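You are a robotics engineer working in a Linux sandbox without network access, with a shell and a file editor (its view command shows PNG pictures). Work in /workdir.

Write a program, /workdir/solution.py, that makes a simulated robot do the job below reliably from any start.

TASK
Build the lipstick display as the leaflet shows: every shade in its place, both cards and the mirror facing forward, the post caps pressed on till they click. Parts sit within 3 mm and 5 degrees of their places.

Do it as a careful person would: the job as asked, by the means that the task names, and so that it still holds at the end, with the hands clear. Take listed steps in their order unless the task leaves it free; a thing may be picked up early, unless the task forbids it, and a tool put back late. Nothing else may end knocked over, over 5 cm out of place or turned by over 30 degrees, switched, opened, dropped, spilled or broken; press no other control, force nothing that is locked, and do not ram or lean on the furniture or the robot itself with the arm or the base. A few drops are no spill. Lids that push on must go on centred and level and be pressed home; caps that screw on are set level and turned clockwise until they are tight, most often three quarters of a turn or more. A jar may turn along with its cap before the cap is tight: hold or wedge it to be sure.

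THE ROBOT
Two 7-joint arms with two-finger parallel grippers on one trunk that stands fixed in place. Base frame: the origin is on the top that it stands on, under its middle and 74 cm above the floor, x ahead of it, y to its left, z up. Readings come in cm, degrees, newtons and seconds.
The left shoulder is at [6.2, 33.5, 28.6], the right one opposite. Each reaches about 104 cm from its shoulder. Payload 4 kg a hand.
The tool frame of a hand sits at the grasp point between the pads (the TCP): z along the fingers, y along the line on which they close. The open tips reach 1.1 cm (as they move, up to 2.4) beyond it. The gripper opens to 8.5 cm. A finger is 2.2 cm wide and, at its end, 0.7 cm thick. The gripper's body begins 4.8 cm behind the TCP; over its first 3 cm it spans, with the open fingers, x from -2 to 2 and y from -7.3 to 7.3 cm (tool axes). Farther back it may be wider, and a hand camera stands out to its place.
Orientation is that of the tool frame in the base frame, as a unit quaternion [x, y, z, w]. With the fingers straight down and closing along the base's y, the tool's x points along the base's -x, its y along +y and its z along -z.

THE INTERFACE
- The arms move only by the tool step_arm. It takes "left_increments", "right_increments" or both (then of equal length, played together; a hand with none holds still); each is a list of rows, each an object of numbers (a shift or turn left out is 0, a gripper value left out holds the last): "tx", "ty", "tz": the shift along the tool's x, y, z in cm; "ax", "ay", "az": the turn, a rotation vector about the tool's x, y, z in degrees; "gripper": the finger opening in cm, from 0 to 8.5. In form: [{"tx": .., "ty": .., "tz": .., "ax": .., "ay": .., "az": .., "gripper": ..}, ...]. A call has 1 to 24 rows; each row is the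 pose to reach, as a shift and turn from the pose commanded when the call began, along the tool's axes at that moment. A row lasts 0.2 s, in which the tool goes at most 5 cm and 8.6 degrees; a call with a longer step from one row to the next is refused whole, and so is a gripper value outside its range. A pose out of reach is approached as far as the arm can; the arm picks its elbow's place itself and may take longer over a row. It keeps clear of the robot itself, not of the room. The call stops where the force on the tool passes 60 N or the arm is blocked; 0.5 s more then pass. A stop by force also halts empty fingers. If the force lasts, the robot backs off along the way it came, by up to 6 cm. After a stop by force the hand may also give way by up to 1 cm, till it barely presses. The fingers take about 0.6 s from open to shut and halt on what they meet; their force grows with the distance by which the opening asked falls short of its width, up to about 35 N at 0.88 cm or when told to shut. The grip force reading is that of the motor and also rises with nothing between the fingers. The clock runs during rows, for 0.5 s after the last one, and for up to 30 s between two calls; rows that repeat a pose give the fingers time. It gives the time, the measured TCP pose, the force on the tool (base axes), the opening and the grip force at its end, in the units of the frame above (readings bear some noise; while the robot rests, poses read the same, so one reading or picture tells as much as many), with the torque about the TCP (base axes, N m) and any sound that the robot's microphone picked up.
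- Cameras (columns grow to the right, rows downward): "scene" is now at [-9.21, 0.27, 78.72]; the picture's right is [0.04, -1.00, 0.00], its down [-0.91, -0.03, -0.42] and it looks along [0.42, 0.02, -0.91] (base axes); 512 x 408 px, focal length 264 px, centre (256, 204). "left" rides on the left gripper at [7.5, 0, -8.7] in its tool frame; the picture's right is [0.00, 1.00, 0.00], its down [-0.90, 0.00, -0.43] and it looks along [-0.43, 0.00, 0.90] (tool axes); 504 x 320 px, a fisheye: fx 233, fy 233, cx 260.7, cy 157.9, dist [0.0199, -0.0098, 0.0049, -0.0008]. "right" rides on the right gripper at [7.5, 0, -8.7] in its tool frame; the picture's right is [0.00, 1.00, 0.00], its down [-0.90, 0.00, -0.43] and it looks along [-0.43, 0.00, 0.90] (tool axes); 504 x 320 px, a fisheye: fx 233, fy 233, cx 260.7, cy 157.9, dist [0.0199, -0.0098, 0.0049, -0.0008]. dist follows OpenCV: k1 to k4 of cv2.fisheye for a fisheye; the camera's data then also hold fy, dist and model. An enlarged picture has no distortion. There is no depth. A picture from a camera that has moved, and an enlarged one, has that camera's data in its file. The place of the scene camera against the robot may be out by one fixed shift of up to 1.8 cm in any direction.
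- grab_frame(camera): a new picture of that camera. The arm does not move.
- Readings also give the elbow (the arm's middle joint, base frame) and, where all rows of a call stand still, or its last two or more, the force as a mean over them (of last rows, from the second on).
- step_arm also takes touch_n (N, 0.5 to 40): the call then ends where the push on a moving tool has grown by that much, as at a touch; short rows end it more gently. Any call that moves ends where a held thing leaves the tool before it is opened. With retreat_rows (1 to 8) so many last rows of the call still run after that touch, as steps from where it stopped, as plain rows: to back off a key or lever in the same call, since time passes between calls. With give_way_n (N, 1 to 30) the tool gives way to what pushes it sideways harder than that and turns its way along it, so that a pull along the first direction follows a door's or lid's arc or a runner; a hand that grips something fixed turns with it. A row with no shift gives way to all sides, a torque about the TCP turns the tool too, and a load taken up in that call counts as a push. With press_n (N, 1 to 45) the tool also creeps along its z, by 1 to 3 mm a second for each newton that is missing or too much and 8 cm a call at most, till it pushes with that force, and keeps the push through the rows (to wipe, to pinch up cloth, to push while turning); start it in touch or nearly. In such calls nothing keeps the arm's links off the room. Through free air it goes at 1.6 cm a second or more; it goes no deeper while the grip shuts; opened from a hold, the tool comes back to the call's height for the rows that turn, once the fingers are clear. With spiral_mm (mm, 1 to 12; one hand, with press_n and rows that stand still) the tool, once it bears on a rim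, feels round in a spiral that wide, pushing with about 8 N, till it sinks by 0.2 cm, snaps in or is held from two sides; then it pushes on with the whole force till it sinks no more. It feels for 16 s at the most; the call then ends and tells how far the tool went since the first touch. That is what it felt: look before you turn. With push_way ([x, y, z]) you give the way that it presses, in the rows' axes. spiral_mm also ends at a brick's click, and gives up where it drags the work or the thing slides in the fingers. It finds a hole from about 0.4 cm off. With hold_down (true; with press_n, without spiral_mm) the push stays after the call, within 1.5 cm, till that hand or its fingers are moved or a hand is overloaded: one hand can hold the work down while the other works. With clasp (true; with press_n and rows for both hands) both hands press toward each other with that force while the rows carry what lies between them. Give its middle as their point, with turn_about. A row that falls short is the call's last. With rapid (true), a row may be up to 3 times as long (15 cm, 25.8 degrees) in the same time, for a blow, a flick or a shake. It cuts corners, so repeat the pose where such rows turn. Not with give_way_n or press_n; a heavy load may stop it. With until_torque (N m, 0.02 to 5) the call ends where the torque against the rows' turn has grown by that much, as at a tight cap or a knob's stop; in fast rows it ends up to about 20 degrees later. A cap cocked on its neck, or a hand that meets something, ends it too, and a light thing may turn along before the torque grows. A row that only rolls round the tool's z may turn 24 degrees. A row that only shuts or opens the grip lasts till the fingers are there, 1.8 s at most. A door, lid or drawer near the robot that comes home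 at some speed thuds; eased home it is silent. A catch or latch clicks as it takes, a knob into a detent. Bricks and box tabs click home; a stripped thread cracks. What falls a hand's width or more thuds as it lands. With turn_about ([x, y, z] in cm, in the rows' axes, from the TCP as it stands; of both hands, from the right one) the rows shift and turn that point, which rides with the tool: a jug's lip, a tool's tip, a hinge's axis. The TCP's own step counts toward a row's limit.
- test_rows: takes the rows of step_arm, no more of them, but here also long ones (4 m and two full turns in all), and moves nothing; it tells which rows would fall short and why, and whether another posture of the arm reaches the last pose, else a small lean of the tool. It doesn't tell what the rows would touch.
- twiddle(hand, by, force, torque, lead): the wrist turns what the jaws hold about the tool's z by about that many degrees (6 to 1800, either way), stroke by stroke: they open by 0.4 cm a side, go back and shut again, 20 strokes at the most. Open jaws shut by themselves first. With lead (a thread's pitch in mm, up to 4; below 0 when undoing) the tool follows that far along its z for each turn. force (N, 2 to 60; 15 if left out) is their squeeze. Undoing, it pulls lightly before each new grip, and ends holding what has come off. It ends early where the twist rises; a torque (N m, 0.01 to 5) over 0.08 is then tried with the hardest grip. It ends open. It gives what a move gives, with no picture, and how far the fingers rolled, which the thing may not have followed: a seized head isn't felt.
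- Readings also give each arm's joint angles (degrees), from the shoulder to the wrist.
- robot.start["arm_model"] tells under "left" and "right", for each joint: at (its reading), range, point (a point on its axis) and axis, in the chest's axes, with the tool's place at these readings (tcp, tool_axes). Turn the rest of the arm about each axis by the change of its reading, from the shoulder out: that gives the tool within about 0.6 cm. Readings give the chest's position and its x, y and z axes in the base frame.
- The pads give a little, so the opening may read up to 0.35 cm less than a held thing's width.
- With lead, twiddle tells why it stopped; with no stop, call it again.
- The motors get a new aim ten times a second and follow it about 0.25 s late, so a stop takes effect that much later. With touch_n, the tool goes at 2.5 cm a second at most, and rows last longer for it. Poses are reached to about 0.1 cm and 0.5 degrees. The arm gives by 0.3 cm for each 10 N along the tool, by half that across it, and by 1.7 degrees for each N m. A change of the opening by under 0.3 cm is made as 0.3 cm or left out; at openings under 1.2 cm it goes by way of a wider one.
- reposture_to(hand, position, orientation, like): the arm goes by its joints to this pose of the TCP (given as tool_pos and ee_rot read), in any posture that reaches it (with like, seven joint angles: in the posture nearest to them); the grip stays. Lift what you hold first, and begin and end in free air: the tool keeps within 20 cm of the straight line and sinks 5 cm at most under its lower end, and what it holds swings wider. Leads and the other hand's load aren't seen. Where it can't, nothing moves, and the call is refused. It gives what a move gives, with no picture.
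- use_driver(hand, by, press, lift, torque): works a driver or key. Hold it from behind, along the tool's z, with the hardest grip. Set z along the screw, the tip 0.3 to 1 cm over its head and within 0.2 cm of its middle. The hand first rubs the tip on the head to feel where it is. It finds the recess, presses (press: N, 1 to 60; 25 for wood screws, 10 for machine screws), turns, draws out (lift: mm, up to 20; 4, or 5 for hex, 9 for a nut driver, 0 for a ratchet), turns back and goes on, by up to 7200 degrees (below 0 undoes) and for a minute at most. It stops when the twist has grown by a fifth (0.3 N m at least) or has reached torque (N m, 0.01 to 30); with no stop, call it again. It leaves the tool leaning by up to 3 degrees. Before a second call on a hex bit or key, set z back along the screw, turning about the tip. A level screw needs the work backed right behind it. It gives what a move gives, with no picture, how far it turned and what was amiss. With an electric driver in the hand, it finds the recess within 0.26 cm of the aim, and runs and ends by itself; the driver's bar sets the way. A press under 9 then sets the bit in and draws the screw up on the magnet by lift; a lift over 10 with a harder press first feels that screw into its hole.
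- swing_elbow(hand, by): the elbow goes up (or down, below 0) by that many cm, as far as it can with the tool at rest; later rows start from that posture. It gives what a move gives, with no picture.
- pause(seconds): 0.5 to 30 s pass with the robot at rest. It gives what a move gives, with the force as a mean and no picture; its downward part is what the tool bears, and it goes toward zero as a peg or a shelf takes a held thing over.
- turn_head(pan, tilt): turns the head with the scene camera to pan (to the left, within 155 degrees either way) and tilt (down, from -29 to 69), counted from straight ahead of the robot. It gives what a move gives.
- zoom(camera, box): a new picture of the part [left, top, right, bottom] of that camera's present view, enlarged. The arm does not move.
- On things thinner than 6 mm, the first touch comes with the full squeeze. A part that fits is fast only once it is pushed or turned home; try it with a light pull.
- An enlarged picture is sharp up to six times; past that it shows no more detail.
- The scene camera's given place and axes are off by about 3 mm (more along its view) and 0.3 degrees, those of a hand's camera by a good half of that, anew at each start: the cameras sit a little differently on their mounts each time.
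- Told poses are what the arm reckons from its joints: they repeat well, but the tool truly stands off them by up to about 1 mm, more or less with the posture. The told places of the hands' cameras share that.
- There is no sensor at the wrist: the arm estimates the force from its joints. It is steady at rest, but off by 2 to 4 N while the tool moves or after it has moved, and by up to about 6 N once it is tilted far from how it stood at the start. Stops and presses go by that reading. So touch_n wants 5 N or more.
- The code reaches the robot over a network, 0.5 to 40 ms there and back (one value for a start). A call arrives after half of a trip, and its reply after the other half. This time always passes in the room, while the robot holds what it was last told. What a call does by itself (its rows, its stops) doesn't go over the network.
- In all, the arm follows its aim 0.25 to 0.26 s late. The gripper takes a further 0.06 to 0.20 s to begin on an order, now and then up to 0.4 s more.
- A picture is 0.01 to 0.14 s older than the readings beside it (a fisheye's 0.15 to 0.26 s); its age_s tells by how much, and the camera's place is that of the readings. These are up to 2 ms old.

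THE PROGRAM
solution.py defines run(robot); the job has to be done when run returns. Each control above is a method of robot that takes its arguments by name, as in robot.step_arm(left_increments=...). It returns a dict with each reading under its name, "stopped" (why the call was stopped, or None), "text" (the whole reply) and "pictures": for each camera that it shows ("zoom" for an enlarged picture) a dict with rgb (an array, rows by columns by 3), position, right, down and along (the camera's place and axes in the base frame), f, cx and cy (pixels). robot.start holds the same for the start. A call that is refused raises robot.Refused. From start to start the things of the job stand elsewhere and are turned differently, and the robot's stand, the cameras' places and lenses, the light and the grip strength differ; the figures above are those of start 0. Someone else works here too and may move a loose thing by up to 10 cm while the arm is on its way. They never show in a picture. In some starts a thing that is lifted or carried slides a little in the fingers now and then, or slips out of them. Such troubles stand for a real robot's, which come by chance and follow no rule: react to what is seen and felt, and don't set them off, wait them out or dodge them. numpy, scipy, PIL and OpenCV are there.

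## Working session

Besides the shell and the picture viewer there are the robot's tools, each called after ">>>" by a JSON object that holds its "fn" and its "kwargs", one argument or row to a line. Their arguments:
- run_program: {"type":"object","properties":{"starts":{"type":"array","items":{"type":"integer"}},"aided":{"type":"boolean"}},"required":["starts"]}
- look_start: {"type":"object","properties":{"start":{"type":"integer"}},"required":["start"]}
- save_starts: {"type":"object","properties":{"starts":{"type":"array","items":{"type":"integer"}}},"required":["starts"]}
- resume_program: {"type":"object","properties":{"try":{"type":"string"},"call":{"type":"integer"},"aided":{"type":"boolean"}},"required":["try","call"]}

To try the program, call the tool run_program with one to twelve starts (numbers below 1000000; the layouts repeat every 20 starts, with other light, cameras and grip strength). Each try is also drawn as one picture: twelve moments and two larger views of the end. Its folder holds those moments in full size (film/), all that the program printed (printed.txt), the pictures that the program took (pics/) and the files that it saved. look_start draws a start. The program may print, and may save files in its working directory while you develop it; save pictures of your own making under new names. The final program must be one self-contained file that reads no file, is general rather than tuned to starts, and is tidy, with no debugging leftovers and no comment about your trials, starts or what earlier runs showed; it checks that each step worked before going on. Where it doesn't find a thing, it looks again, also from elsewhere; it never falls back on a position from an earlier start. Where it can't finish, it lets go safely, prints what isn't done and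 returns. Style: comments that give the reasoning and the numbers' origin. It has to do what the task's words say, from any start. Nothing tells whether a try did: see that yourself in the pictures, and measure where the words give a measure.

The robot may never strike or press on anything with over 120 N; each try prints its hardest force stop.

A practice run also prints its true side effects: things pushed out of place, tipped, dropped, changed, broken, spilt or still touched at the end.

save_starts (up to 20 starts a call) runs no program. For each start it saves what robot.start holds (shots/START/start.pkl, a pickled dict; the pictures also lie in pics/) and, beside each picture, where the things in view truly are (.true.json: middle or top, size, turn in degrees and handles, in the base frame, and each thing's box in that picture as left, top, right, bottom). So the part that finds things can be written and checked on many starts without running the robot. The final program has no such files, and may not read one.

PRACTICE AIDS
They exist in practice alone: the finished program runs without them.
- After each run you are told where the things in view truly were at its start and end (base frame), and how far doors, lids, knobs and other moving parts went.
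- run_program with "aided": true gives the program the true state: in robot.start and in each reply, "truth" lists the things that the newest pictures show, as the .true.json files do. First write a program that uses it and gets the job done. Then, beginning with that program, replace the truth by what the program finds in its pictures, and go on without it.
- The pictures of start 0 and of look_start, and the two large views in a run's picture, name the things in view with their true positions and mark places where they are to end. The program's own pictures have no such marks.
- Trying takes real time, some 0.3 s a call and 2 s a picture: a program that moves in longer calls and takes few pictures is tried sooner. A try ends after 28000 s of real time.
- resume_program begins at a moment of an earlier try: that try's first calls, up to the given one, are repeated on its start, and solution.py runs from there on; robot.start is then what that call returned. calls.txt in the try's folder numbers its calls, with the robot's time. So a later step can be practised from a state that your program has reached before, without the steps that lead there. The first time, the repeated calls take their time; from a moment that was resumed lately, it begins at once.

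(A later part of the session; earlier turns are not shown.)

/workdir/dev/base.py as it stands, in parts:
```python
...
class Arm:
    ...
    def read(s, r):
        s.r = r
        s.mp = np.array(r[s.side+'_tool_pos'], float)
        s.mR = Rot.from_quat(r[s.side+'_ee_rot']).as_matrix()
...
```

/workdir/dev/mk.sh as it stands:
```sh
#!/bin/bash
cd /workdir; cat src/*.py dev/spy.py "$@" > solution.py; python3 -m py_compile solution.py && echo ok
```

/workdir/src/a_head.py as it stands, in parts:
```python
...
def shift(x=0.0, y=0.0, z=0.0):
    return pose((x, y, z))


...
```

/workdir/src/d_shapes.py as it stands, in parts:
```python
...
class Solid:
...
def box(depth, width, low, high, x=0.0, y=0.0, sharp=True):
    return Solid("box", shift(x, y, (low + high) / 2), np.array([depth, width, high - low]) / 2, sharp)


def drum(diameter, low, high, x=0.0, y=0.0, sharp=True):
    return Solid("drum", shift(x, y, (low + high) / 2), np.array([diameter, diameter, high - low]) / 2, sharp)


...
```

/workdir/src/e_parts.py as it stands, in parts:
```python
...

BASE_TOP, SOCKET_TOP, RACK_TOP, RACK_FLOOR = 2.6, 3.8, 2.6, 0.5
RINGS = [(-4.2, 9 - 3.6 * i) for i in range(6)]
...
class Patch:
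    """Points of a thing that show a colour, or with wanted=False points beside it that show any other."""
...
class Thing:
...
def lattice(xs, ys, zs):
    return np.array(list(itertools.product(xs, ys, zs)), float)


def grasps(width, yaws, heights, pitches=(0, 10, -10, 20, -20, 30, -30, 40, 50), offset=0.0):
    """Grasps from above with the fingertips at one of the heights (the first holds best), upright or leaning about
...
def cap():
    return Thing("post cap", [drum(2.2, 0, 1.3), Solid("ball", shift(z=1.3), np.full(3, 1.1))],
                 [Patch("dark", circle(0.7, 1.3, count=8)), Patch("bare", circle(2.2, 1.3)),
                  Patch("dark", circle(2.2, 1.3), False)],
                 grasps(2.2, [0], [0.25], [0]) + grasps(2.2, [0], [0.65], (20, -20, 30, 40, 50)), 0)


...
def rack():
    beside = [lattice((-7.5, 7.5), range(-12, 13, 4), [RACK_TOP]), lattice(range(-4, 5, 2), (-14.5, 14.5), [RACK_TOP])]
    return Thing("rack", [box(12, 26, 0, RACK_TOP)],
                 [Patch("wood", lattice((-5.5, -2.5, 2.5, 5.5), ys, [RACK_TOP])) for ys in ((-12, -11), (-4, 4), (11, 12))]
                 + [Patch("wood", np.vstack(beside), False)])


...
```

```bash
cd /workdir && cat src/h_plan.py src/i_job.py dev/spy.py dev/sv.py
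```

```text
# ---------------------------------------------------------------------------------------------------------------------
# Choosing arm, grasp and way
# ---------------------------------------------------------------------------------------------------------------------

LET_GO = 0.6        # the fingers open by this much more than a thing's width to let go of it
OVER_PARTS = 9.5    # whatever travels stays above this height: the tallest loose part is 7.8 cm


def cloud_of(things):
    return np.vstack([carry(thing.pose, thing.skin) for thing in things if thing.pose is not None])


def lowest(solids, hand):
    return min(frame[2, 3] - np.abs(frame[2, :3]) @ solid.half for solid in solids for frame in [hand @ solid.frame])


def clearance(solids, hand, cloud, enough=1.0):
    """The gap between solids that ride on the hand and the cloud's points, or enough if it is wider."""
    if lowest(solids, hand) < 0.1:
        return -1.0
    frames = np.array([hand @ solid.frame for solid in solids])
    extents = np.einsum("nij,nj->ni", np.abs(frames[:, :3, :3]), [solid.half for solid in solids]) + enough
    lows, highs = frames[:, :3, 3] - extents, frames[:, :3, 3] + extents

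    def within(points, low, high):
        for axis in (2, 1, 0):
            points = points[(points[:, axis] > low[axis]) & (points[:, axis] < high[axis])]
        return points

    cloud = within(cloud, lows.min(0), highs.max(0))
    for solid, low, high in zip(solids, lows, highs):
        near = within(cloud, low, high)
        if len(near) and enough > 0:
            enough = min(enough, solid.gaps(carry(inverse(hand), near)).min())
    return enough


def strain(arm, hand, opening, cloud, limit=np.inf):
    """How awkward a pose is for an arm, by its posture and the room around the hand; infinite if over the limit."""
    cost = norm(hand[:2, 3] - arm.shoulder[:2]) / 50
    for rise in (0, 4, 8):
        wrist_turn = arm.wrist_turn(shift(z=rise) @ hand) if cost < limit else None
        if wrist_turn is None or abs(wrist_turn) > 165:
            return np.inf
        cost += (wrist_turn / 350) ** 2
    gap = clearance(hand_solids(opening), hand, cloud)
    return cost + 6 * (1 - gap) ** 2 if gap > 0.12 else np.inf


@dataclass
class Plan:
    arm: Arm
    grasp: Grasp
    spin: np.ndarray        # the thing's turn about its own axis that the grasp counts from
    opening: float
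    place: np.ndarray       # where the thing, so turned, is to be let go
    cost: float


def plan_move(arms, thing, place, cloud):
    """The least awkward way to take a thing and bring it to a place, or None."""
    best = Plan(None, None, None, 0, None, np.inf)
    for grasp, arm in itertools.product(thing.grasps, arms):
        put, goal = best.cost - grasp.cost - 0.4, None      # no way of taking it costs less than 0.4
        for spin in thing.spins() if put > 0 else ():
            cost = strain(arm, place @ spin @ grasp.hand, grasp.width + LET_GO, cloud, put)
            put, goal = (cost, place @ spin) if cost < put else (put, goal)
        for (extra, toll), spin in itertools.product(((2.0, 0), (1.1, 1.0)), thing.spins() if goal is not None else ()):
            cost = grasp.cost + put + toll
            cost += strain(arm, thing.pose @ spin @ grasp.hand, grasp.width + extra, cloud, best.cost - cost)
            if cost < best.cost:
                best = Plan(arm, grasp, spin, grasp.width + extra, goal, cost)
    return best if best.arm else None


def plan_way(arm, goal, solids, cloud, floor=OVER_PARTS):
    """Straight up, round the shoulder and straight down, as low as leaves 2 cm all round; None if there is no way."""
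    start = arm.pose
    for height in np.arange(max(start[2, 3], goal[2, 3]), 48, 1.5):
        first, last = (shift(z=height - hand[2, 3]) @ hand for hand in (start, goal))
        way = [first] + arm.swing(first, last)
        if all(arm.wrist_turn(hand) is not None and lowest(solids, hand) > floor for hand in way[1:]) and \
                all(clearance(solids, hand, cloud, 2.1) > 2 for hand in way):
            return way
    return None


# ---------------------------------------------------------------------------------------------------------------------
# The job
# ---------------------------------------------------------------------------------------------------------------------

SURVEY_HEIGHT = 36.0
TABLE_LOW, TABLE_HIGH = (-14, -72), (74, 76)
FLOOR = 0.8


def upright(thing, step):
    return [turn(z=yaw) for yaw in np.arange(-thing.period / 2, thing.period / 2, step)] or [np.eye(4)]


@dataclass
class Hold:
    arm: Arm
    thing: Thing
    grip: np.ndarray        # the thing's pose in the tool frame
    width: float
    place: np.ndarray

    @property
    def pose(self):
        return self.arm.pose @ self.grip

    def hand_at(self, frame):
        return frame @ inverse(self.grip)


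class Builder:
    def __init__(self, robot):
        self.arms = [Arm(robot, side) for side in ("left", "right")]
        self.base, self.rack, self.leaflet = base(), rack(), leaflet()
        self.posts, self.mirror = [post(), post()], mirror()
        self.header, self.strip = card("header card", 21.7, HEADER_HEIGHT, 2.6), card("shade strip", 21.6, 3.8, 1.3)
        self.riser, self.pot, self.caps = riser(), pot(), [cap(), cap()]
        self.glosses = [gloss(shade) for shade in GLOSS_SHADES]
        self.lipsticks = [lipstick(shade) for shade in LIPSTICK_SHADES]
        self.loose = [self.riser, *self.glosses, *self.lipsticks, self.pot, *self.caps]
        self.body = robot_body(self.arms)
        self.things = [self.body, self.base, self.rack, self.leaflet, *self.posts, self.header, self.strip,
                       self.mirror, *self.loose]
        self.working = None     # the arm that is not parked

    # Moving -----------------------------------------------------------------------------------------------------------

    def cloud(self, without=None):
        return cloud_of(thing for thing in self.things if thing is not without)

    def travel(self, arm, goal, opening=None, hold=None, floor=OVER_PARTS):
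        if self.working not in (None, arm):
            self.park(self.working)
        self.working = arm
        solids = hand_solids(round(max(opening or 0, arm.width), 1))
        if hold:
            solids = solids + placed(hold.thing.solids, hold.grip)
        way = plan_way(arm, goal, solids, self.cloud(hold and hold.thing), floor)
        if way is None:
            raise Trouble(f"the {arm.side} arm finds no free way")
        arm.follow(way[:1])
        arm.follow(way[1:], grip=opening)
        arm.note(arm.call("swing_elbow", hand=arm.side, by=10))
        if norm(arm.pose[:3, 3] - way[-1][:3, 3]) > 0.5 or not arm.reaches([goal]):
            raise Trouble(f"the {arm.side} arm falls short")
        arm.follow([goal], step=2.5)
        arm.rest()

    def park(self, arm):
        self.travel(arm, shift(2, 57 * arm.sign, SURVEY_HEIGHT) @ fingers_down(-90 * arm.sign), WIDE)
        self.working = None

    # Looking ----------------------------------------------------------------------------------------------------------

    def sweep(self, arm):
        views = []
        for x, y in ((28, 60), (28, 44), (28, 28), (28, 12), (28, -4), (10, 12)):
            self.travel(arm, shift(x, y * arm.sign, SURVEY_HEIGHT) @ fingers_down(90 * arm.sign), WIDE)
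            views += [arm.zoom(80, 2, 272, 192), arm.zoom(249, 2, 441, 192)]
        return views

    def find_scene(self):
        for arm in self.arms:
            arm.follow([shift(z=SURVEY_HEIGHT - arm.pose[2, 3]) @ arm.pose])
        for arm in self.arms:
            self.park(arm)
        views = {}
        for arm in self.arms:
            views[arm] = [arm.zoom(80, 2, 272, 192), arm.zoom(249, 2, 441, 192)] + self.sweep(arm)
        chart = Chart(sum(views.values(), []), TABLE_LOW, TABLE_HIGH)
        for thing, reach in ((self.base, 6), (self.rack, 6), (self.leaflet, 30)):
            score, thing.pose = chart.search(thing, [turn(z=yaw) for yaw in range(-reach, reach + 1, 2)])[0]
            if score < 0.4:
                raise Trouble(f"the {thing.name} is not to be seen")
        for thing, x, y in ((self.posts[0], 0, 8.5), (self.posts[1], 0, 2.5), (self.mirror, 0, -7),
                            (self.header, 4.3, 0), (self.strip, -4.3, 0)):
            thing.pose = self.rack.pose @ shift(x, y, RACK_FLOOR)
        for arm in self.arms[::-1]:
            self.calibrate(arm, views[arm], arm is self.arms[-1])
        views = sum(views.values(), [])
        old = self.rack.pose
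        self.rack.pose, _ = fit(self.rack.solids, old, views, (0.8, 0.8, 0, 0, 0, 3))
        for thing in (*self.posts, self.mirror, self.header, self.strip):
            thing.pose = self.rack.pose @ inverse(old) @ thing.pose
        self.find_loose(views)

    def calibrate(self, arm, survey, first):
        """Finds how the camera sits on the hand, from views of the base with the hand turned all ways."""
        views, solids = [], self.base.solids
        for yaw, height in itertools.product((0, 90, 180, 270), (20, 32)):
            hand = self.base.pose @ shift(z=height) @ fingers_down(yaw) @ shift(x=height / 5 - 6)
            if strain(arm, hand, WIDE, self.cloud()) < 4 and clearance(hand_solids(WIDE), hand, self.cloud(), 2.5) > 2.2:
                self.travel(arm, hand, WIDE)
                views.append(arm.look(carry(self.base.pose, lattice((-8.5, 8.5), (-14, 14), [BASE_TOP]))))
        views += [view for view in survey if view.holds(view.pixels(self.base.pose[:3, 3]), -100)]
        seen = []
        for view in views:
            own, _ = fit(solids, self.base.pose, [view], (0.9, 0.9, 0, 0, 0, 1.5))
            own, quality = fit(solids, own, [view], (0.2, 0.2, 0.5, 0.3, 0.3, 0.3))
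            if quality > 0.45:
                seen.append(Edges(view, solids, own, 0.2))
                seen[-1].match(own, 0.03)
        if len(seen) < 4:
            raise Trouble("the base is not seen well enough to check the cameras")
        start = self.base.pose

        def misses(x):
            frame = moved(start, (*x[:2], 0, 0, 0, x[2]))
            return np.concatenate([edges.misses(frame, moved(edges.view.camera, x[3:])) for edges in seen])

        x = least_squares(misses, np.zeros(9), loss="soft_l1", f_scale=0.015).x
        found = moved(start, (*x[:2], 0, 0, 0, x[2]))
        if first:
            self.base.pose = found
        arm.offset = self.base.pose[:3, 3] - found[:3, 3]
        arm.mount = moved(arm.mount, x[3:])
        for view in survey:
            view.camera = shift(*arm.offset) @ moved(view.camera, x[3:])
            view.hand = shift(*arm.offset) @ view.hand
            view.__dict__.pop("fingers", None)

    def furniture(self):
        """Where no loose part stands."""
        return placed([box(18, 33, -1, 30)], self.base.pose) + placed([box(12, 26, -1, 30)], self.rack.pose) + \
            placed([box(16, 42, -1, 30, x=8)], self.leaflet.pose) + [drum(9, -1, 30, *arm.shoulder[:2]) for arm in self.arms] + \
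            [drum(9, -1, 30), box(18, 5, -1, 30, x=-2)]

    def find_loose(self, views):
        chart, taken = Chart(views, TABLE_LOW, TABLE_HIGH), self.furniture()
        for thing in self.loose:
            score, thing.pose = chart.search(thing, upright(thing, 15 if thing.period == 90 else 5), taken)[0]
            near = sorted((view for view in views if view.holds(view.pixels(thing.pose[:3, 3]))),
                          key=lambda view: norm(view.eye - thing.pose[:3, 3]))[:3]
            thing.pose, quality = fit(thing.solids, thing.pose, near, self.table_reach(thing))
            taken += placed(thing.solids[:1], thing.pose)

    @staticmethod
    def table_reach(thing):
        return 0.5, 0.5, 0, 0, 0, {0: 0, 90: 15}.get(thing.period, 3)

    def look_at(self, arm, thing, frame):
        return arm.look(carry(frame, thing.corners * 1.0 + np.sign(thing.corners - thing.corners.mean(0)) * 0.6))

    def screens(self, *without):
        return [solid for thing in self.things if thing.pose is not None and thing not in without
                for solid in placed(thing.solids, thing.pose)]

    # Taking and placing -----------------------------------------------------------------------------------------------

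    def take(self, thing, place):
        plan = plan_move(self.arms, thing, place, self.cloud(thing))
        if plan is None:
            raise Trouble(f"no arm can bring the {thing.name} to its place")
        arm = plan.arm
        hand = thing.pose @ plan.spin @ plan.grasp.hand
        self.travel(arm, shift(z=max(7, 13 - hand[2, 3])) @ hand, plan.opening)
        view = self.look_at(arm, thing, thing.pose)
        reach = self.table_reach(thing) if thing in self.loose else (0.3, 0.3, 0, 0, 0, 1)
        thing.pose, quality = fit(thing.solids, thing.pose, [view], reach, self.screens(thing))
        hand = thing.pose @ plan.spin @ plan.grasp.hand
        arm.follow([shift(z=3.5) @ hand], step=1.5)
        arm.follow([hand], step=0.5, touch_n=8)
        arm.follow([hand])
        arm.squeeze(0)
        arm.rest()
        hold = Hold(arm, thing, inverse(arm.pose) @ thing.pose @ plan.spin, plan.grasp.width, plan.place)
        self.in_hand(hold)
        arm.follow([shift(z=3) @ arm.pose], step=0.6)
        arm.rest()
        self.in_hand(hold)
        return hold

    def in_hand(self, hold):
        view = self.look_at(hold.arm, hold.thing, hold.pose)
        solids = placed(hold.thing.solids, hold.grip)
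        fit(solids, view.hand, [view], (0.3, 0.2, 0, 0, 0, 0))
        hand, quality = fit(solids, view.hand, [view], (0.3, 0.2, 0.4, 1.5, 2, 0))
        return inverse(view.hand) @ hand @ hold.grip

    def let_go(self, hold):
        arm = hold.arm
        hold.thing.pose = hold.pose
        arm.squeeze(max(hold.width + LET_GO, 1.3))
        arm.follow([shift(z=3) @ arm.pose, shift(z=7) @ arm.pose], step=1.0)
        arm.rest()
        view = self.look_at(arm, hold.thing, hold.thing.pose)
        hold.thing.pose, quality = fit(hold.thing.solids, hold.thing.pose, [view], (0.2, 0.2, 0.4, 0, 0, 1), self.screens(hold.thing))

    def insert(self, thing, place, rim):
        hold = self.take(thing, place)
        arm = hold.arm
        above = shift(z=rim - place[2, 3]) @ hold.place
        self.travel(arm, hold.hand_at(shift(z=1.0) @ above), hold=hold)
        self.in_hand(hold)
        view = arm.look(carry(above, lattice((-5, 5), (-5, 5), [0])))
        fit(self.base.solids, self.base.pose, [view], (0.2, 0.2, 0, 0, 0, 0), self.screens(self.base, thing) + placed(thing.solids, hold.pose))
        arm.follow([hold.hand_at(shift(z=0.4) @ above)])
        reply = arm.follow([hold.hand_at(shift(z=-0.4) @ above)], step=0.1, touch_n=6)
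        if not reply["stopped"]:
            reply = arm.follow([hold.hand_at(shift(z=-1.5) @ hold.place)], step=0.15, touch_n=6)
        else:
            reply = arm.note(arm.call("step_arm", **{f"{arm.side}_increments": [{"tx": 0}] * 4}, press_n=8, spiral_mm=4,
                                      push_way=list(map(float, -UP @ arm.aim[:3, :3]))))
        arm.rest()
        print(thing.name, "foot at", (inverse(self.base.pose) @ hold.pose)[:3, 3].round(2), "rim", round(rim, 2))
        self.in_hand(hold)
        return hold

    def build(self):
        self.find_scene()
        at = self.base.pose
        for thing, socket, yaw in zip(self.posts, SOCKETS, (0, 180)):
            self.let_go(self.insert(thing, at @ shift(*socket, FLOOR) @ turn(z=yaw), SOCKET_TOP))
        left, right = (thing.pose[:3, 3] for thing in self.posts)
        middle = shift(*(left + right) / 2) @ turn(z=np.degrees(np.arctan2(*(right - left)[:2] * (1, -1))))
        self.let_go(self.insert(self.header, middle @ shift(z=POST_TOP - HEADER_HEIGHT), middle[2, 3] + POST_TOP))
        for thing, holder in zip(self.caps, self.posts):
            hold = self.insert(thing, holder.pose @ shift(z=POST_TOP), holder.pose[2, 3] + 16.8)
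            hold.arm.note(hold.arm.call("step_arm", **{f"{hold.arm.side}_increments": [{"tx": 0}] * 12}, press_n=45,
                                        push_way=list(map(float, -UP @ hold.arm.aim[:3, :3]))))
            self.in_hand(hold)
            self.let_go(hold)
        entry = at @ shift(*RISER_PLACE, BASE_TOP) @ shift(x=-2.05) @ turn(y=-8.6) @ shift(2, 0, -0.85)
        hold = self.take(self.riser, entry)
        self.travel(hold.arm, hold.hand_at(shift(-0.5, 0, 2) @ hold.place), hold=hold)
        self.in_hand(hold)
        hold.arm.follow([hold.hand_at(shift(z=1.2) @ hold.place)])
        hold.arm.follow([hold.hand_at(hold.place)], step=0.1, touch_n=6)
        hold.arm.squeeze(4.6)
        hold.arm.follow([shift(-0.6, 0, 4) @ hold.arm.pose, shift(-1.5, 0, 9) @ hold.arm.pose], step=1.0)
        hold.arm.rest()
        place = at @ shift(*RISER_PLACE, FLOOR)
        self.riser.pose, _ = fit(self.riser.solids, place, [self.look_at(hold.arm, self.riser, place)], (0.2, 0.2, 0.8, 0, 0, 1), self.screens(self.riser))
        for thing, hole in zip(self.glosses, RISER_HOLES):
            self.let_go(self.insert(thing, self.riser.pose @ shift(*hole, 2), self.riser.pose[2, 3] + RISER_TOP))
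        for thing, spot, floor in ((self.strip, STRIP_PLACE, 1.6), (self.mirror, MIRROR_PLACE, FLOOR), (self.pot, POT_PLACE, FLOOR),
                                   *((thing, ring, FLOOR) for thing, ring in zip(self.lipsticks, RINGS))):
            self.let_go(self.insert(thing, at @ shift(*spot, floor), BASE_TOP))
        self.park(self.working)


def run(robot):
    try:
        Builder(robot).build()
    except Trouble as trouble:
        print("Not done:", trouble)


# ---- development logging (not part of the final program)
import sys, pickle, traceback, builtins, re, time
np.set_printoptions(precision=2, suppress=True, linewidth=200)
LOG = open('log.txt', 'w'); STATE = dict(n=0, t=0, k=0); FITS = []
def log(*a):
    builtins.print(f"[{STATE['n']} {STATE['t']:.0f}s]", *a, file=LOG, flush=True)
def print(*a):
    log('PRINT', *a)
    if any(w in str(a[0]) for w in ('Not done', 'CRASH', 'display')): builtins.print(*a)
def ps(F): return f"{F[:3,3]} yaw {yaw_of(F):.1f} tilt {tilt_of(F):.1f}"
class Spy:
    def __init__(s, r): s._r = r
    def __getattr__(s, k):
        a = getattr(s._r, k)
        if k in ('start', 'Refused'): return a
        def f(**kw):
            r = a(**kw); STATE['n'] += 1; STATE['t'] = r.get('time', STATE['t'])
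            side = kw.get('hand') or ('left' if 'left_increments' in kw else 'right')
            extra = [l for l in r['text'].split('\n') if not re.match(r'(time|left_|right_|chest|head pan)', l) and l.strip()]
            if k == 'step_arm':
                rows = kw[side + '_increments']; opts = {o: v for o, v in kw.items() if 'incr' not in o and o != 'push_way'}
                if opts or r['stopped'] or len(rows) == 1 and 'gripper' in rows[0] or len(extra) > 1 or 'sound' in r['text'].lower():
                    log(' step', side[0], len(rows), opts, 'pos', np.array(r[side + '_tool_pos']), 'F', np.array(r[side + '_ft_force']).round(1), 'w', r[side + '_grip_width'], r[side + '_gripper_force'], '|', ' / '.join(extra)[:300])
            elif k == 'test_rows':
                if 'every row' not in r['text']: log(' test', r['text'][:300])
            elif k in ('reposture_to',) or r.get('stopped') or k != 'zoom' and 'sound' in r['text'].lower(): log(' ', k, ' / '.join(extra)[:200])
            return r
        return f
_fit = fit
def pack(v):
    return {k: (v.rgb.astype('uint8') if k == 'rgb' else getattr(v, k)) for k in ('rgb', 'focal', 'middle', 'camera', 'hand', 'opening')}
def fit(solids, frame, views, reach, screens=(), **kw):
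    F, q = _fit(solids, frame, views, reach, screens, **kw)
    f = sys._getframe(1); who = f.f_code.co_name
    th = f.f_locals.get('thing') or getattr(f.f_locals.get('hold'), 'thing', None)
    d = inverse(frame) @ F
    if who != 'calibrate':
        log(f' fit#{len(FITS)}', who, getattr(th, 'name', ''), 'd', d[:3, 3], turn_of(d), 'q', round(q, 2))
        FITS.append(dict(who=who, name=getattr(th, 'name', ''), solids=[(s.shape, s.frame, s.half, s.sharp) for s in solids], frame=frame, result=F, reach=reach, q=q, kw=kw,
                         screens=[(s.shape, s.frame, s.half, s.sharp) for s in screens], views=[pack(v) for v in views[:3]]))
    return F, q
_plan_move = plan_move
def plan_move(arms, thing, place, cloud, *a, **kw):
    p = _plan_move(arms, thing, place, cloud, *a, **kw)
    if p: log('PLAN', thing.name, ps(thing.pose), '->', p.arm.side, 'pick yaw', round(yaw_of(thing.pose @ p.spin @ p.grasp.hand)), 'put yaw', round(yaw_of(p.place @ p.grasp.hand)), 'lean', round(180 - tilt_of(p.grasp.hand)), 'cost', round(p.cost, 1))
    else: log('PLAN', thing.name, ps(thing.pose), 'none')
    return p
_calibrate = Builder.calibrate
def calibrate(self, arm, *a):
    _calibrate(self, arm, *a); d = inverse(CAMERA_MOUNT) @ arm.mount
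    log('CAL', arm.side, d[:3, 3], turn_of(d), 'offset', arm.offset, 'base', ps(self.base.pose))
Builder.calibrate = calibrate
_run = run
def run(robot):
    t0 = time.process_time()
    try: _run(Spy(robot))
    except Exception: print('CRASH', traceback.format_exc()[-1500:])
    log('cpu', round(time.process_time() - t0))
    pickle.dump(FITS, open('fits.pkl', 'wb'))
import pickle,glob,sys,os,json
import numpy as np, cv2
from PIL import Image
ROOT='/workdir'
def lib():
    g={}
    for f in sorted(glob.glob(ROOT+'/src/*.py')):
        exec(compile(open(f).read(),f,'exec'),g)
    return g
G=lib(); globals().update({k:v for k,v in G.items() if not k.startswith('__')})
def unpack(d):
    v=View.__new__(View); v.__dict__=dict(d); v.rgb=v.rgb.astype('float32'); v.likenesses={}; return v
def survey(n):
    f=glob.glob(f'{ROOT}/runs/0{"09" if n<10 else "10"}_start{n}/survey.pkl')[0]
    d=pickle.load(open(f,'rb')); T=[]
    for s,v,t in d:
        for o in t or []:
            if not any(o['name']==p['name'] and np.hypot(*np.subtract(o['centre'],p['centre'])[:2])<.5 for p in T): T.append(o)
    return [(s,unpack(v)) for s,v,t in d],T
def u8(im): return np.clip(im,0,255).astype('uint8')
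def save(im,f): Image.fromarray(u8(im)).save(ROOT+'/tmp/'+f)
def tile(ims,cols,scale=1):
    ims=[cv2.resize(u8(i),None,fx=scale,fy=scale,interpolation=cv2.INTER_AREA if scale<1 else cv2.INTER_CUBIC) for i in ims]
    h=max(i.shape[0] for i in ims); w=max(i.shape[1] for i in ims); cols=min(cols,len(ims))
    W=np.zeros((h*((len(ims)+cols-1)//cols),w*cols,3),'uint8')
    for j,i in enumerate(ims):
        if i.ndim==2: i=np.dstack([i]*3)
        W[(j//cols)*h:(j//cols)*h+i.shape[0],(j%cols)*w:(j%cols)*w+i.shape[1]]=i
    return W
def draw(v,solids,frame,scale=2,im=None,col=(0,255,0),gain=1,screens=(),crop=False):
    if im is None: im=cv2.resize(u8(255*(np.clip(v.rgb/255*gain,0,1))**.75),None,fx=scale,fy=scale,interpolation=cv2.INTER_CUBIC)
    e=Edges(v,solids,frame,.1,screens)
    for p in e.pixels:
        cv2.circle(im,tuple((((p+.5)*scale-.5)*16).astype(int)),14,col,-1,cv2.LINE_AA,4)
    if crop and len(e.pixels):
        lo=np.maximum((e.pixels.min(0)*scale-crop).astype(int),0); hi=(e.pixels.max(0)*scale+crop).astype(int)
        im=im[lo[1]:hi[1],lo[0]:hi[0]]
    return im
def rect(v,frame,x0,x1,y0,y1,z,res):
    xs=x1-(np.arange(int(round((x1-x0)/res)))+.5)*res; ys=y1-(np.arange(int(round((y1-y0)/res)))+.5)*res
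    X,Y=np.meshgrid(xs,ys,indexing='ij')
    return cv2.remap(v.rgb,v.pixels(carry(frame,np.stack([X,Y,np.full_like(X,z)],-1))).astype('float32'),None,cv2.INTER_CUBIC)
np.set_printoptions(precision=3,suppress=True,linewidth=160)
```

```bash
cd /workdir && cat dev/meas2.py dev/meas3.py dev/mont.py; ls runs | tail -30; ls start0/pics; ls tmp | tail -50
```

```text
from sv import *
d,B=pickle.load(open('../tmp/m2.pkl','rb')); d=[(t,unpack(v)) for t,v in d]
def free(make,x0,views,F=B,steps=(.12,.06,.03,.03),name=''):
    x=np.array(x0,float)
    for w in steps:
        obs=[]
        for v in views:
            S=make(x); e=Edges(v,S,F,.4)
            if len(e.points)==0: continue
            e.match(F,w)
            # tie each point to its solid in normalised coordinates
            k=np.argmin([abs(s.gaps(e.points)) for s in S],0)
            loc=np.array([carry(inverse(S[j].frame),p)/np.maximum(S[j].half,1e-9) for j,p in zip(k,e.points)])
            obs.append((e,k,loc))
        def res(x):
            S=make(x); out=[]
            for e,k,loc in obs:
                H=np.array([s.half for s in S])[k]; M=np.array([s.frame for s in S])[k]
                e.points=np.einsum('nij,nj->ni',M[:,:3,:3],loc*H)+M[:,:3,3]
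                out.append(e.misses(F))
            return np.concatenate(out)
        x=least_squares(res,x,loss='soft_l1',f_scale=.01).x
    print(name,x,'med',np.median(abs(res(x))).round(4),'worth',np.mean(np.concatenate([e.worth for e,_,_ in obs])).round(2),len(obs))
    return x
V=lambda *i:[d[j][1] for j in i]
if __name__=='__main__':
  RV=[v for t,v in d if t=='rings']
  free(lambda x:[drum(D,2.6,2.6,-4.2,y*x[2]) for y in np.arange(-2.5,2.6) for D in x[:2]],[2.98,2.38,3.6],RV,name='rings')
  ims=[]
  for s,vs in ((1,V(1,2,16,20,24)),(-1,V(5,12,26))):
    mk=lambda x:[box(x[0],x[1],x[4],x[4],x[2],x[3]),box(x[5],x[6],x[4],x[4],x[2],x[3])]
    x=free(mk,[2.1,2.5,6,s*11.35,4.4,3.5,3.9],vs,steps=(.2,.12,.06,.03,.03),name='socket')
    ims+=[draw(v,mk(x),B,1) for v in vs]
  mk=lambda x:[box(x[0],x[1],x[4],x[4],x[2],x[3])]
  vs=V(6,8,13,27); x=free(mk,[.9,1.5,0,-12.8,2.6],vs,name='mirror'); ims+=[draw(v,mk(x),B,1) for v in vs]
  vs=V(0,9,10,11,15,23,28,29,17,21,13); x=free(mk,[4.15,17.15,1,0,2.6],vs,name='recess')
  mk=lambda x:[box(x[0],x[1],2.6,2.6,x[2],x[3])]
  vs=V(0,7,14,18,22,23,28,15,19); x=free(mk,[.42,21.8,-7.3,0],vs,name='slot'); ims+=[draw(v,mk(x),B,1) for v in vs[2:6]]
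  vs=V(0,7,9,14,18,22,23,28,16,17,20,21,24,25,26,27,1,5,6); x=free(mk,[17,32,0,0],vs,name='outline')
  mk=lambda x:[drum(x[0],x[3],x[3],x[1],x[2])]
  vs=V(17,21,25,7,2); x=free(mk,[3.75,0,12.8,2.6],vs,name='pot')
  save(tile(ims,4,.9),'a.png')
from meas2 import *
ims=[]
for s,vs in ((1,V(1,2,16,20,24)),(-1,V(5,12,26))):
    mk=lambda x:[box(x[0],x[1],x[4],x[4],x[2],x[3]),box(x[5],x[6],x[4],x[4],x[2],x[3])]
    x=free(mk,[2.1,2.5,6.2,s*11.5,3.8,3.3,3.7],vs,steps=(.06,.03,.03),name='socket')
# parts, run 006 (left camera, same mount)
def pic(run,n,side='left'):
    f=glob.glob(f'/workdir/runs/{run:03d}_*/pics/{n:03d}_*.png')[0]
    p=json.load(open(f[:-4]+'.json')); p['rgb']=np.array(Image.open(f).convert('RGB'))
    c=camera_pose(p); h=c@inverse(CAMERA_MOUNT)
    return View(p,moved(c,[-0.232,0.01,-0.238*0-0.074,-0.102*0-0.238*0,0,0]),h,8.5)
def pic(run,n):
    f=glob.glob(f'/workdir/runs/{run:03d}_*/pics/{n:03d}_*.png')[0]
    p=json.load(open(f[:-4]+'.json')); p['rgb']=np.array(Image.open(f).convert('RGB'))
    c=camera_pose(p); h=c@inverse(CAMERA_MOUNT)
    v=d[0][1]; return View(p,h@inverse(v.hand)@v.camera,h,8.5)
print(inverse(CAMERA_MOUNT)@inverse(d[0][1].hand)@d[0][1].camera)
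I=np.eye(4)
vs=[pic(6,n) for n in (41,43,48,54)]+V(30,31,34)
mk=lambda x:[box(x[0],x[1],2.6,x[2],x[3],x[4]),drum(x[5],x[2],x[6],x[3],x[4])]
x=free(mk,[2,2.4,16.5,42,34,.7,17.3],vs,I,name='post')
mk2=lambda y:[box(y[0],y[1],y[2],x[2],x[3],x[4]-1.2+y[1]/2)]
ims+=[draw(v,mk(x)+[box(.45,.7,x[2],x[2],x[3],x[4]-1.2+.35)]+[Solid('box',shift(x[3],x[4]-1.2,13)@turn(x=90),np.array([.225,3.5,0]))],I,1) for v in vs]
vs=[pic(6,n) for n in (54,56)]+V(30,33)
def mk(x): return [box(x[0],x[1],2.6,7,x[2],x[3]),Solid('drum',shift(x[2],x[3],x[4])@turn(y=90),np.array([x[5],x[5],x[6]])/2)]
x=free(mk,[.8,1.4,42,24.5,9.7,6,.8],vs,I,name='mirror'); ims+=[draw(v,mk(x),I,1) for v in vs[1::2]]
vs=[pic(6,67),pic(4,34)]
F,q=fit([box(4,17,0,4.4)],shift(26.3,33,0)@turn(z=28),vs,(.3,.3,0,0,0,2)); print(F[:3,3],yaw_of(F),q)
mk=lambda x:[box(x[0],x[1],0,x[2])]+[box(x[3],x[3],x[2],x[2],x[5],x[4]*k) for k in (-1.5,-.5,.5,1.5)]
x=free(mk,[4,17,4.4,2.05,3.8,0],vs,F,name='riser'); ims+=[draw(v,mk(x),F,1) for v in vs]
vs=[pic(6,62)]
mk=lambda x:[drum(3.6,0,x[0],x[1],x[2]),drum(x[3],x[0],x[0],x[1],x[2])]
x=free(mk,[5,20.1,47.5,3.3],vs,I,name='pot'); ims+=[draw(v,mk(x),I,1) for v in vs]
save(tile(ims,4,.9),'a.png')
import sys
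from PIL import Image, ImageDraw
def mont(files,out,cols=3,scale=1.0):
    ims=[Image.open(f).convert('RGB') if isinstance(f,str) else Image.fromarray(f) for f in files]
    ims=[i.resize((int(i.width*scale),int(i.height*scale)),Image.LANCZOS) for i in ims]
    w=max(i.width for i in ims);h=max(i.height for i in ims)
    cols=min(cols,len(ims))
    W=Image.new('RGB',(w*cols,h*((len(ims)+cols-1)//cols)))
    for j,im in enumerate(ims):
        W.paste(im,((j%cols)*w,(j//cols)*h))
        if isinstance(files[j],str): ImageDraw.Draw(W).text(((j%cols)*w+2,(j//cols)*h+2),files[j].split('/')[-1][:-4],fill=(255,255,0))
    W.save(out)
if __name__=='__main__':
    mont(sys.argv[4:],sys.argv[1],int(sys.argv[2]),float(sys.argv[3]))
002_start1
003_start0
004_start0
005_start0
006_start0
007_start0
007_start4
007_start5
008_start4
009_start0
009_start1
009_start2
009_start3
009_start4
009_start5
009_start6
009_start7
009_start8
009_start9
010_start10
010_start11
010_start12
010_start13
010_start14
010_start15
010_start16
010_start17
010_start18
010_start19
011_start0
000_left.json
000_left.png
000_right.json
000_right.png
000_scene.json
000_scene.png
big0.pkl
big1.pkl
big10.pkl
big11.pkl
big12.pkl
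big13.pkl
big14.pkl
big15.pkl
big16.pkl
big17.pkl
big18.pkl
big19.pkl
big2.pkl
big3.pkl
big4.pkl
big5.pkl
big6.pkl
big7.pkl
big8.pkl
big9.pkl
c.png
m.png
m2.pkl
m2.png
o1
o2
sc0.png
sc12.png
sc18.png
sc6.png
small0.pkl
small1.pkl
small10.pkl
small11.pkl
small12.pkl
small13.pkl
small14.pkl
small15.pkl
small16.pkl
small17.pkl
small18.pkl
small19.pkl
small2.pkl
small3.pkl
small4.pkl
small5.pkl
small6.pkl
small7.pkl
small8.pkl
small9.pkl
```

View /workdir/start0/pics/000_scene.png

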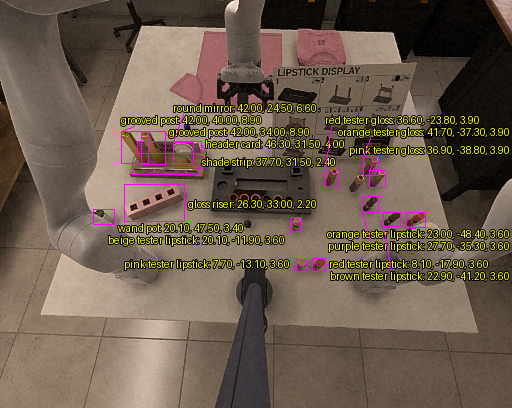

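```bash
cd /workdir && python3 - <<'E'
import re
p='src/e_parts.py'; s=open(p).read()
s=s.replace("BASE_TOP, SOCKET_TOP, RACK_TOP, RACK_FLOOR = 2.6, 3.8, 2.6, 0.5","BASE_TOP, SOCKET_TOP, RACK_TOP, RACK_FLOOR = 2.6, 3.8, 2.3, 0.5")
s=s.replace('''beside = [lattice((-7.5, 7.5), range(-12, 13, 4), [RACK_TOP]), lattice(range(-4, 5, 2), (-14.5, 14.5), [RACK_TOP])]
    return Thing("rack", [box(12, 26, 0, RACK_TOP)],
                 [Patch("wood", lattice((-5.5, -2.5, 2.5, 5.5), ys, [RACK_TOP])) for ys in ((-12, -11), (-4, 4), (11, 12))]''',
'''beside = [lattice((-7, 7), range(-12, 13, 4), [RACK_TOP]), lattice(range(-4, 5, 2), (-14, 14), [RACK_TOP])]
    return Thing("rack", [box(11, 25, 0, RACK_TOP)],
                 [Patch("wood", lattice((-5, -2.5, 2.5, 5), ys, [RACK_TOP])) for ys in ((-12, -11), (-4, 4), (11, 12))]''')
s=s.replace('[drum(2.2, 0, 1.3), Solid("ball", shift(z=1.3), np.full(3, 1.1))]','[drum(2.4, 0, 1.2), Solid("ball", shift(z=1.1), np.full(3, 1.2))]')
s=s.replace("grasps(2.2, [0], [0.25], [0]) + grasps(2.2, [0], [0.65]","grasps(2.4, [0], [0.25], [0]) + grasps(2.4, [0], [0.65]")
open(p,'w').write(s)
E
dev/mk.sh; cat shots/0/pics/*scene*.true.json 2>/dev/null | head -c 2500
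```

```text
ok
{"time_s": 0.0, "things": [{"name": "grooved post", "centre": [42.0, 40.0, 8.9], "size": [2.4, 2.0, 16.8], "yaw": -90.0, "tilt": 0, "foot_top_z": [0.5, 17.3], "box": [121, 131, 148, 163]}, {"name": "grooved post", "centre": [42.0, 34.0, 8.9], "size": [2.4, 2.0, 16.8], "yaw": -90.0, "tilt": 0, "foot_top_z": [0.5, 17.3], "box": [141, 131, 165, 164]}, {"name": "header card", "centre": [46.3, 31.5, 4.0], "size": [21.7, 0.3, 7.0], "yaw": -90.0, "tilt": 0, "foot_top_z": [0.5, 7.5], "box": [137, 141, 201, 153]}, {"name": "shade strip", "centre": [37.7, 31.5, 2.4], "size": [21.6, 0.3, 3.8], "yaw": -90.0, "tilt": 0, "foot_top_z": [0.5, 4.3], "box": [132, 167, 198, 174]}, {"name": "round mirror", "centre": [42.0, 24.5, 6.6], "size": [6.0, 0.8, 12.2], "yaw": -90.0, "tilt": 0, "foot_top_z": [0.5, 12.7], "box": [173, 142, 193, 163]}, {"name": "gloss riser", "centre": [26.3, 33.0, 2.2], "size": [17.0, 4.0, 4.4], "yaw": -62.0, "tilt": 0, "foot_top_z": [0.0, 4.4], "box": [124, 184, 184, 221]}, {"name": "wand pot", "centre": [20.1, 47.5, 3.4], "size": [3.6, 3.6, 6.8], "yaw": -1.0, "tilt": 0, "foot_top_z": [0.0, 6.8], "box": [93, 209, 114, 224]}, {"name": "red tester lipstick", "centre": [8.1, -17.9, 3.6], "size": [2.1, 2.1, 7.2], "yaw": -90.0, "tilt": 0, "foot_top_z": [0.0, 7.2], "box": [312, 258, 325, 271]}, {"name": "orange tester lipstick", "centre": [23.0, -48.4, 3.6], "size": [2.1, 2.1, 7.2], "yaw": -11.0, "tilt": 0, "foot_top_z": [0.0, 7.2], "box": [406, 212, 425, 227]}, {"name": "pink tester lipstick", "centre": [7.7, -13.1, 3.6], "size": [2.1, 2.1, 7.2], "yaw": 119.0, "tilt": 0, "foot_top_z": [0.0, 7.2], "box": [296, 259, 307, 271]}, {"name": "purple tester lipstick", "centre": [27.7, -35.3, 3.6], "size": [2.1, 2.1, 7.2], "yaw": 53.0, "tilt": 0, "foot_top_z": [0.0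, 7.2], "box": [362, 196, 378, 212]}, {"name": "beige tester lipstick", "centre": [20.1, -11.9, 3.6], "size": [2.1, 2.1, 7.2], "yaw": -122.0, "tilt": 0, "foot_top_z": [0.0, 7.2], "box": [291, 217, 301, 231]}, {"name": "brown tester lipstick", "centre": [22.9, -41.2, 3.6], "size": [2.1, 2.1, 7.2], "yaw": -136.0, "tilt": 0, "foot_top_z": [0.0, 7.2], "box": [383, 212, 400, 226]}, {"name": "pink tester gloss", "centre": [36.9, -38.8, 3.9], "size": [1.9, 1.9, 7.8], "yaw": -94.0, "tilt": 0, "foot_top_z": [0.0, 7.8], "box": [369, 170, 385, 187]}, {"name": "orange tester gloss", "centre": [41.7, -37.3, 3.9], "size": [1.9, 1.9, 7.8], "yaw": -79.0, "tilt": 0, "foot_top_z": [0.0, 7.8], "box": [363, 157, 378, 175]}, {
```

>>> {"fn": "run_program", "kwargs": {
  "starts": [0]
}}

```text
start 0: the program ran to its end; ended at 798 s after 697 calls; force stops 0; side effects: none; picture: runs/012_start0/film.png
truly, at the start (base frame, cm): grooved post middle [42.0, 40.0, 8.9], turned -90.0 degrees; grooved post middle [42.0, 34.0, 8.9], turned -90.0 degrees; header card middle [46.3, 31.5, 4.0], turned -90.0 degrees; shade strip middle [37.7, 31.5, 2.4], turned -90.0 degrees; round mirror middle [42.0, 24.5, 6.6], turned -90.0 degrees; gloss riser middle [26.3, 33.0, 2.2], turned -62.0 degrees; wand pot middle [20.1, 47.5, 3.4], turned -1.0 degrees; red tester lipstick middle [8.1, -17.9, 3.6], turned -90.0 degrees; orange tester lipstick middle [23.0, -48.4, 3.6], turned -11.0 degrees; pink tester lipstick middle [7.7, -13.1, 3.6], turned 119.0 degrees; purple tester lipstick middle [27.7, -35.3, 3.6], turned 53.0 degrees; beige tester lipstick middle [20.1, -11.9, 3.6], turned -122.0 degrees; brown tester lipstick middle [22.9, -41.2, 3.6], turned -136.0 degrees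; pink tester gloss middle [36.9, -38.8, 3.9], turned -94.0 degrees; orange tester gloss middle [41.7, -37.3, 3.9], turned -79.0 degrees; red tester gloss middle [36.6, -23.8, 3.9], turned -63.0 degrees
truly, at the end (base frame, cm): grooved post middle [39.2, 10.5, 9.2], turned -90.0 degrees; grooved post middle [39.2, -12.5, 9.2], turned 90.0 degrees; header card middle [39.2, -1.0, 13.1], turned -90.0 degrees; shade strip middle [25.7, -1.1, 2.7], turned -90.0 degrees; round mirror middle [33.0, -13.8, 6.9], turned -90.0 degrees; gloss riser middle [34.0, -1.0, 3.0], turned -90.0 degrees; wand pot middle [33.0, 11.7, 4.2], turned 72.0 degrees; orange tester lipstick middle [23.0, -48.4, 3.6], turned -11.0 degrees; pink tester lipstick middle [7.7, -13.1, 3.6], turned 119.0 degrees; purple tester lipstick middle [27.7, -35.3, 3.6], turned 53.0 degrees; beige tester lipstick middle [20.1, -11.9, 3.6], turned -122.0 degrees; brown tester lipstick middle [22.9, -41.2, 3.6], turned -136.0 degrees; pink tester gloss middle [33.9, 5.1, 7.3], turned -90.0 degrees; orange tester gloss middle [33.9, 1.0, 7.3], turned -91.0 degrees; red tester gloss middle [33.9, -3.0, 7.3], turned -90.0 degrees; purple tester gloss middle [34.0, -7.0, 7.3], turned -89.0 degrees
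Not done: the left arm falls short
```

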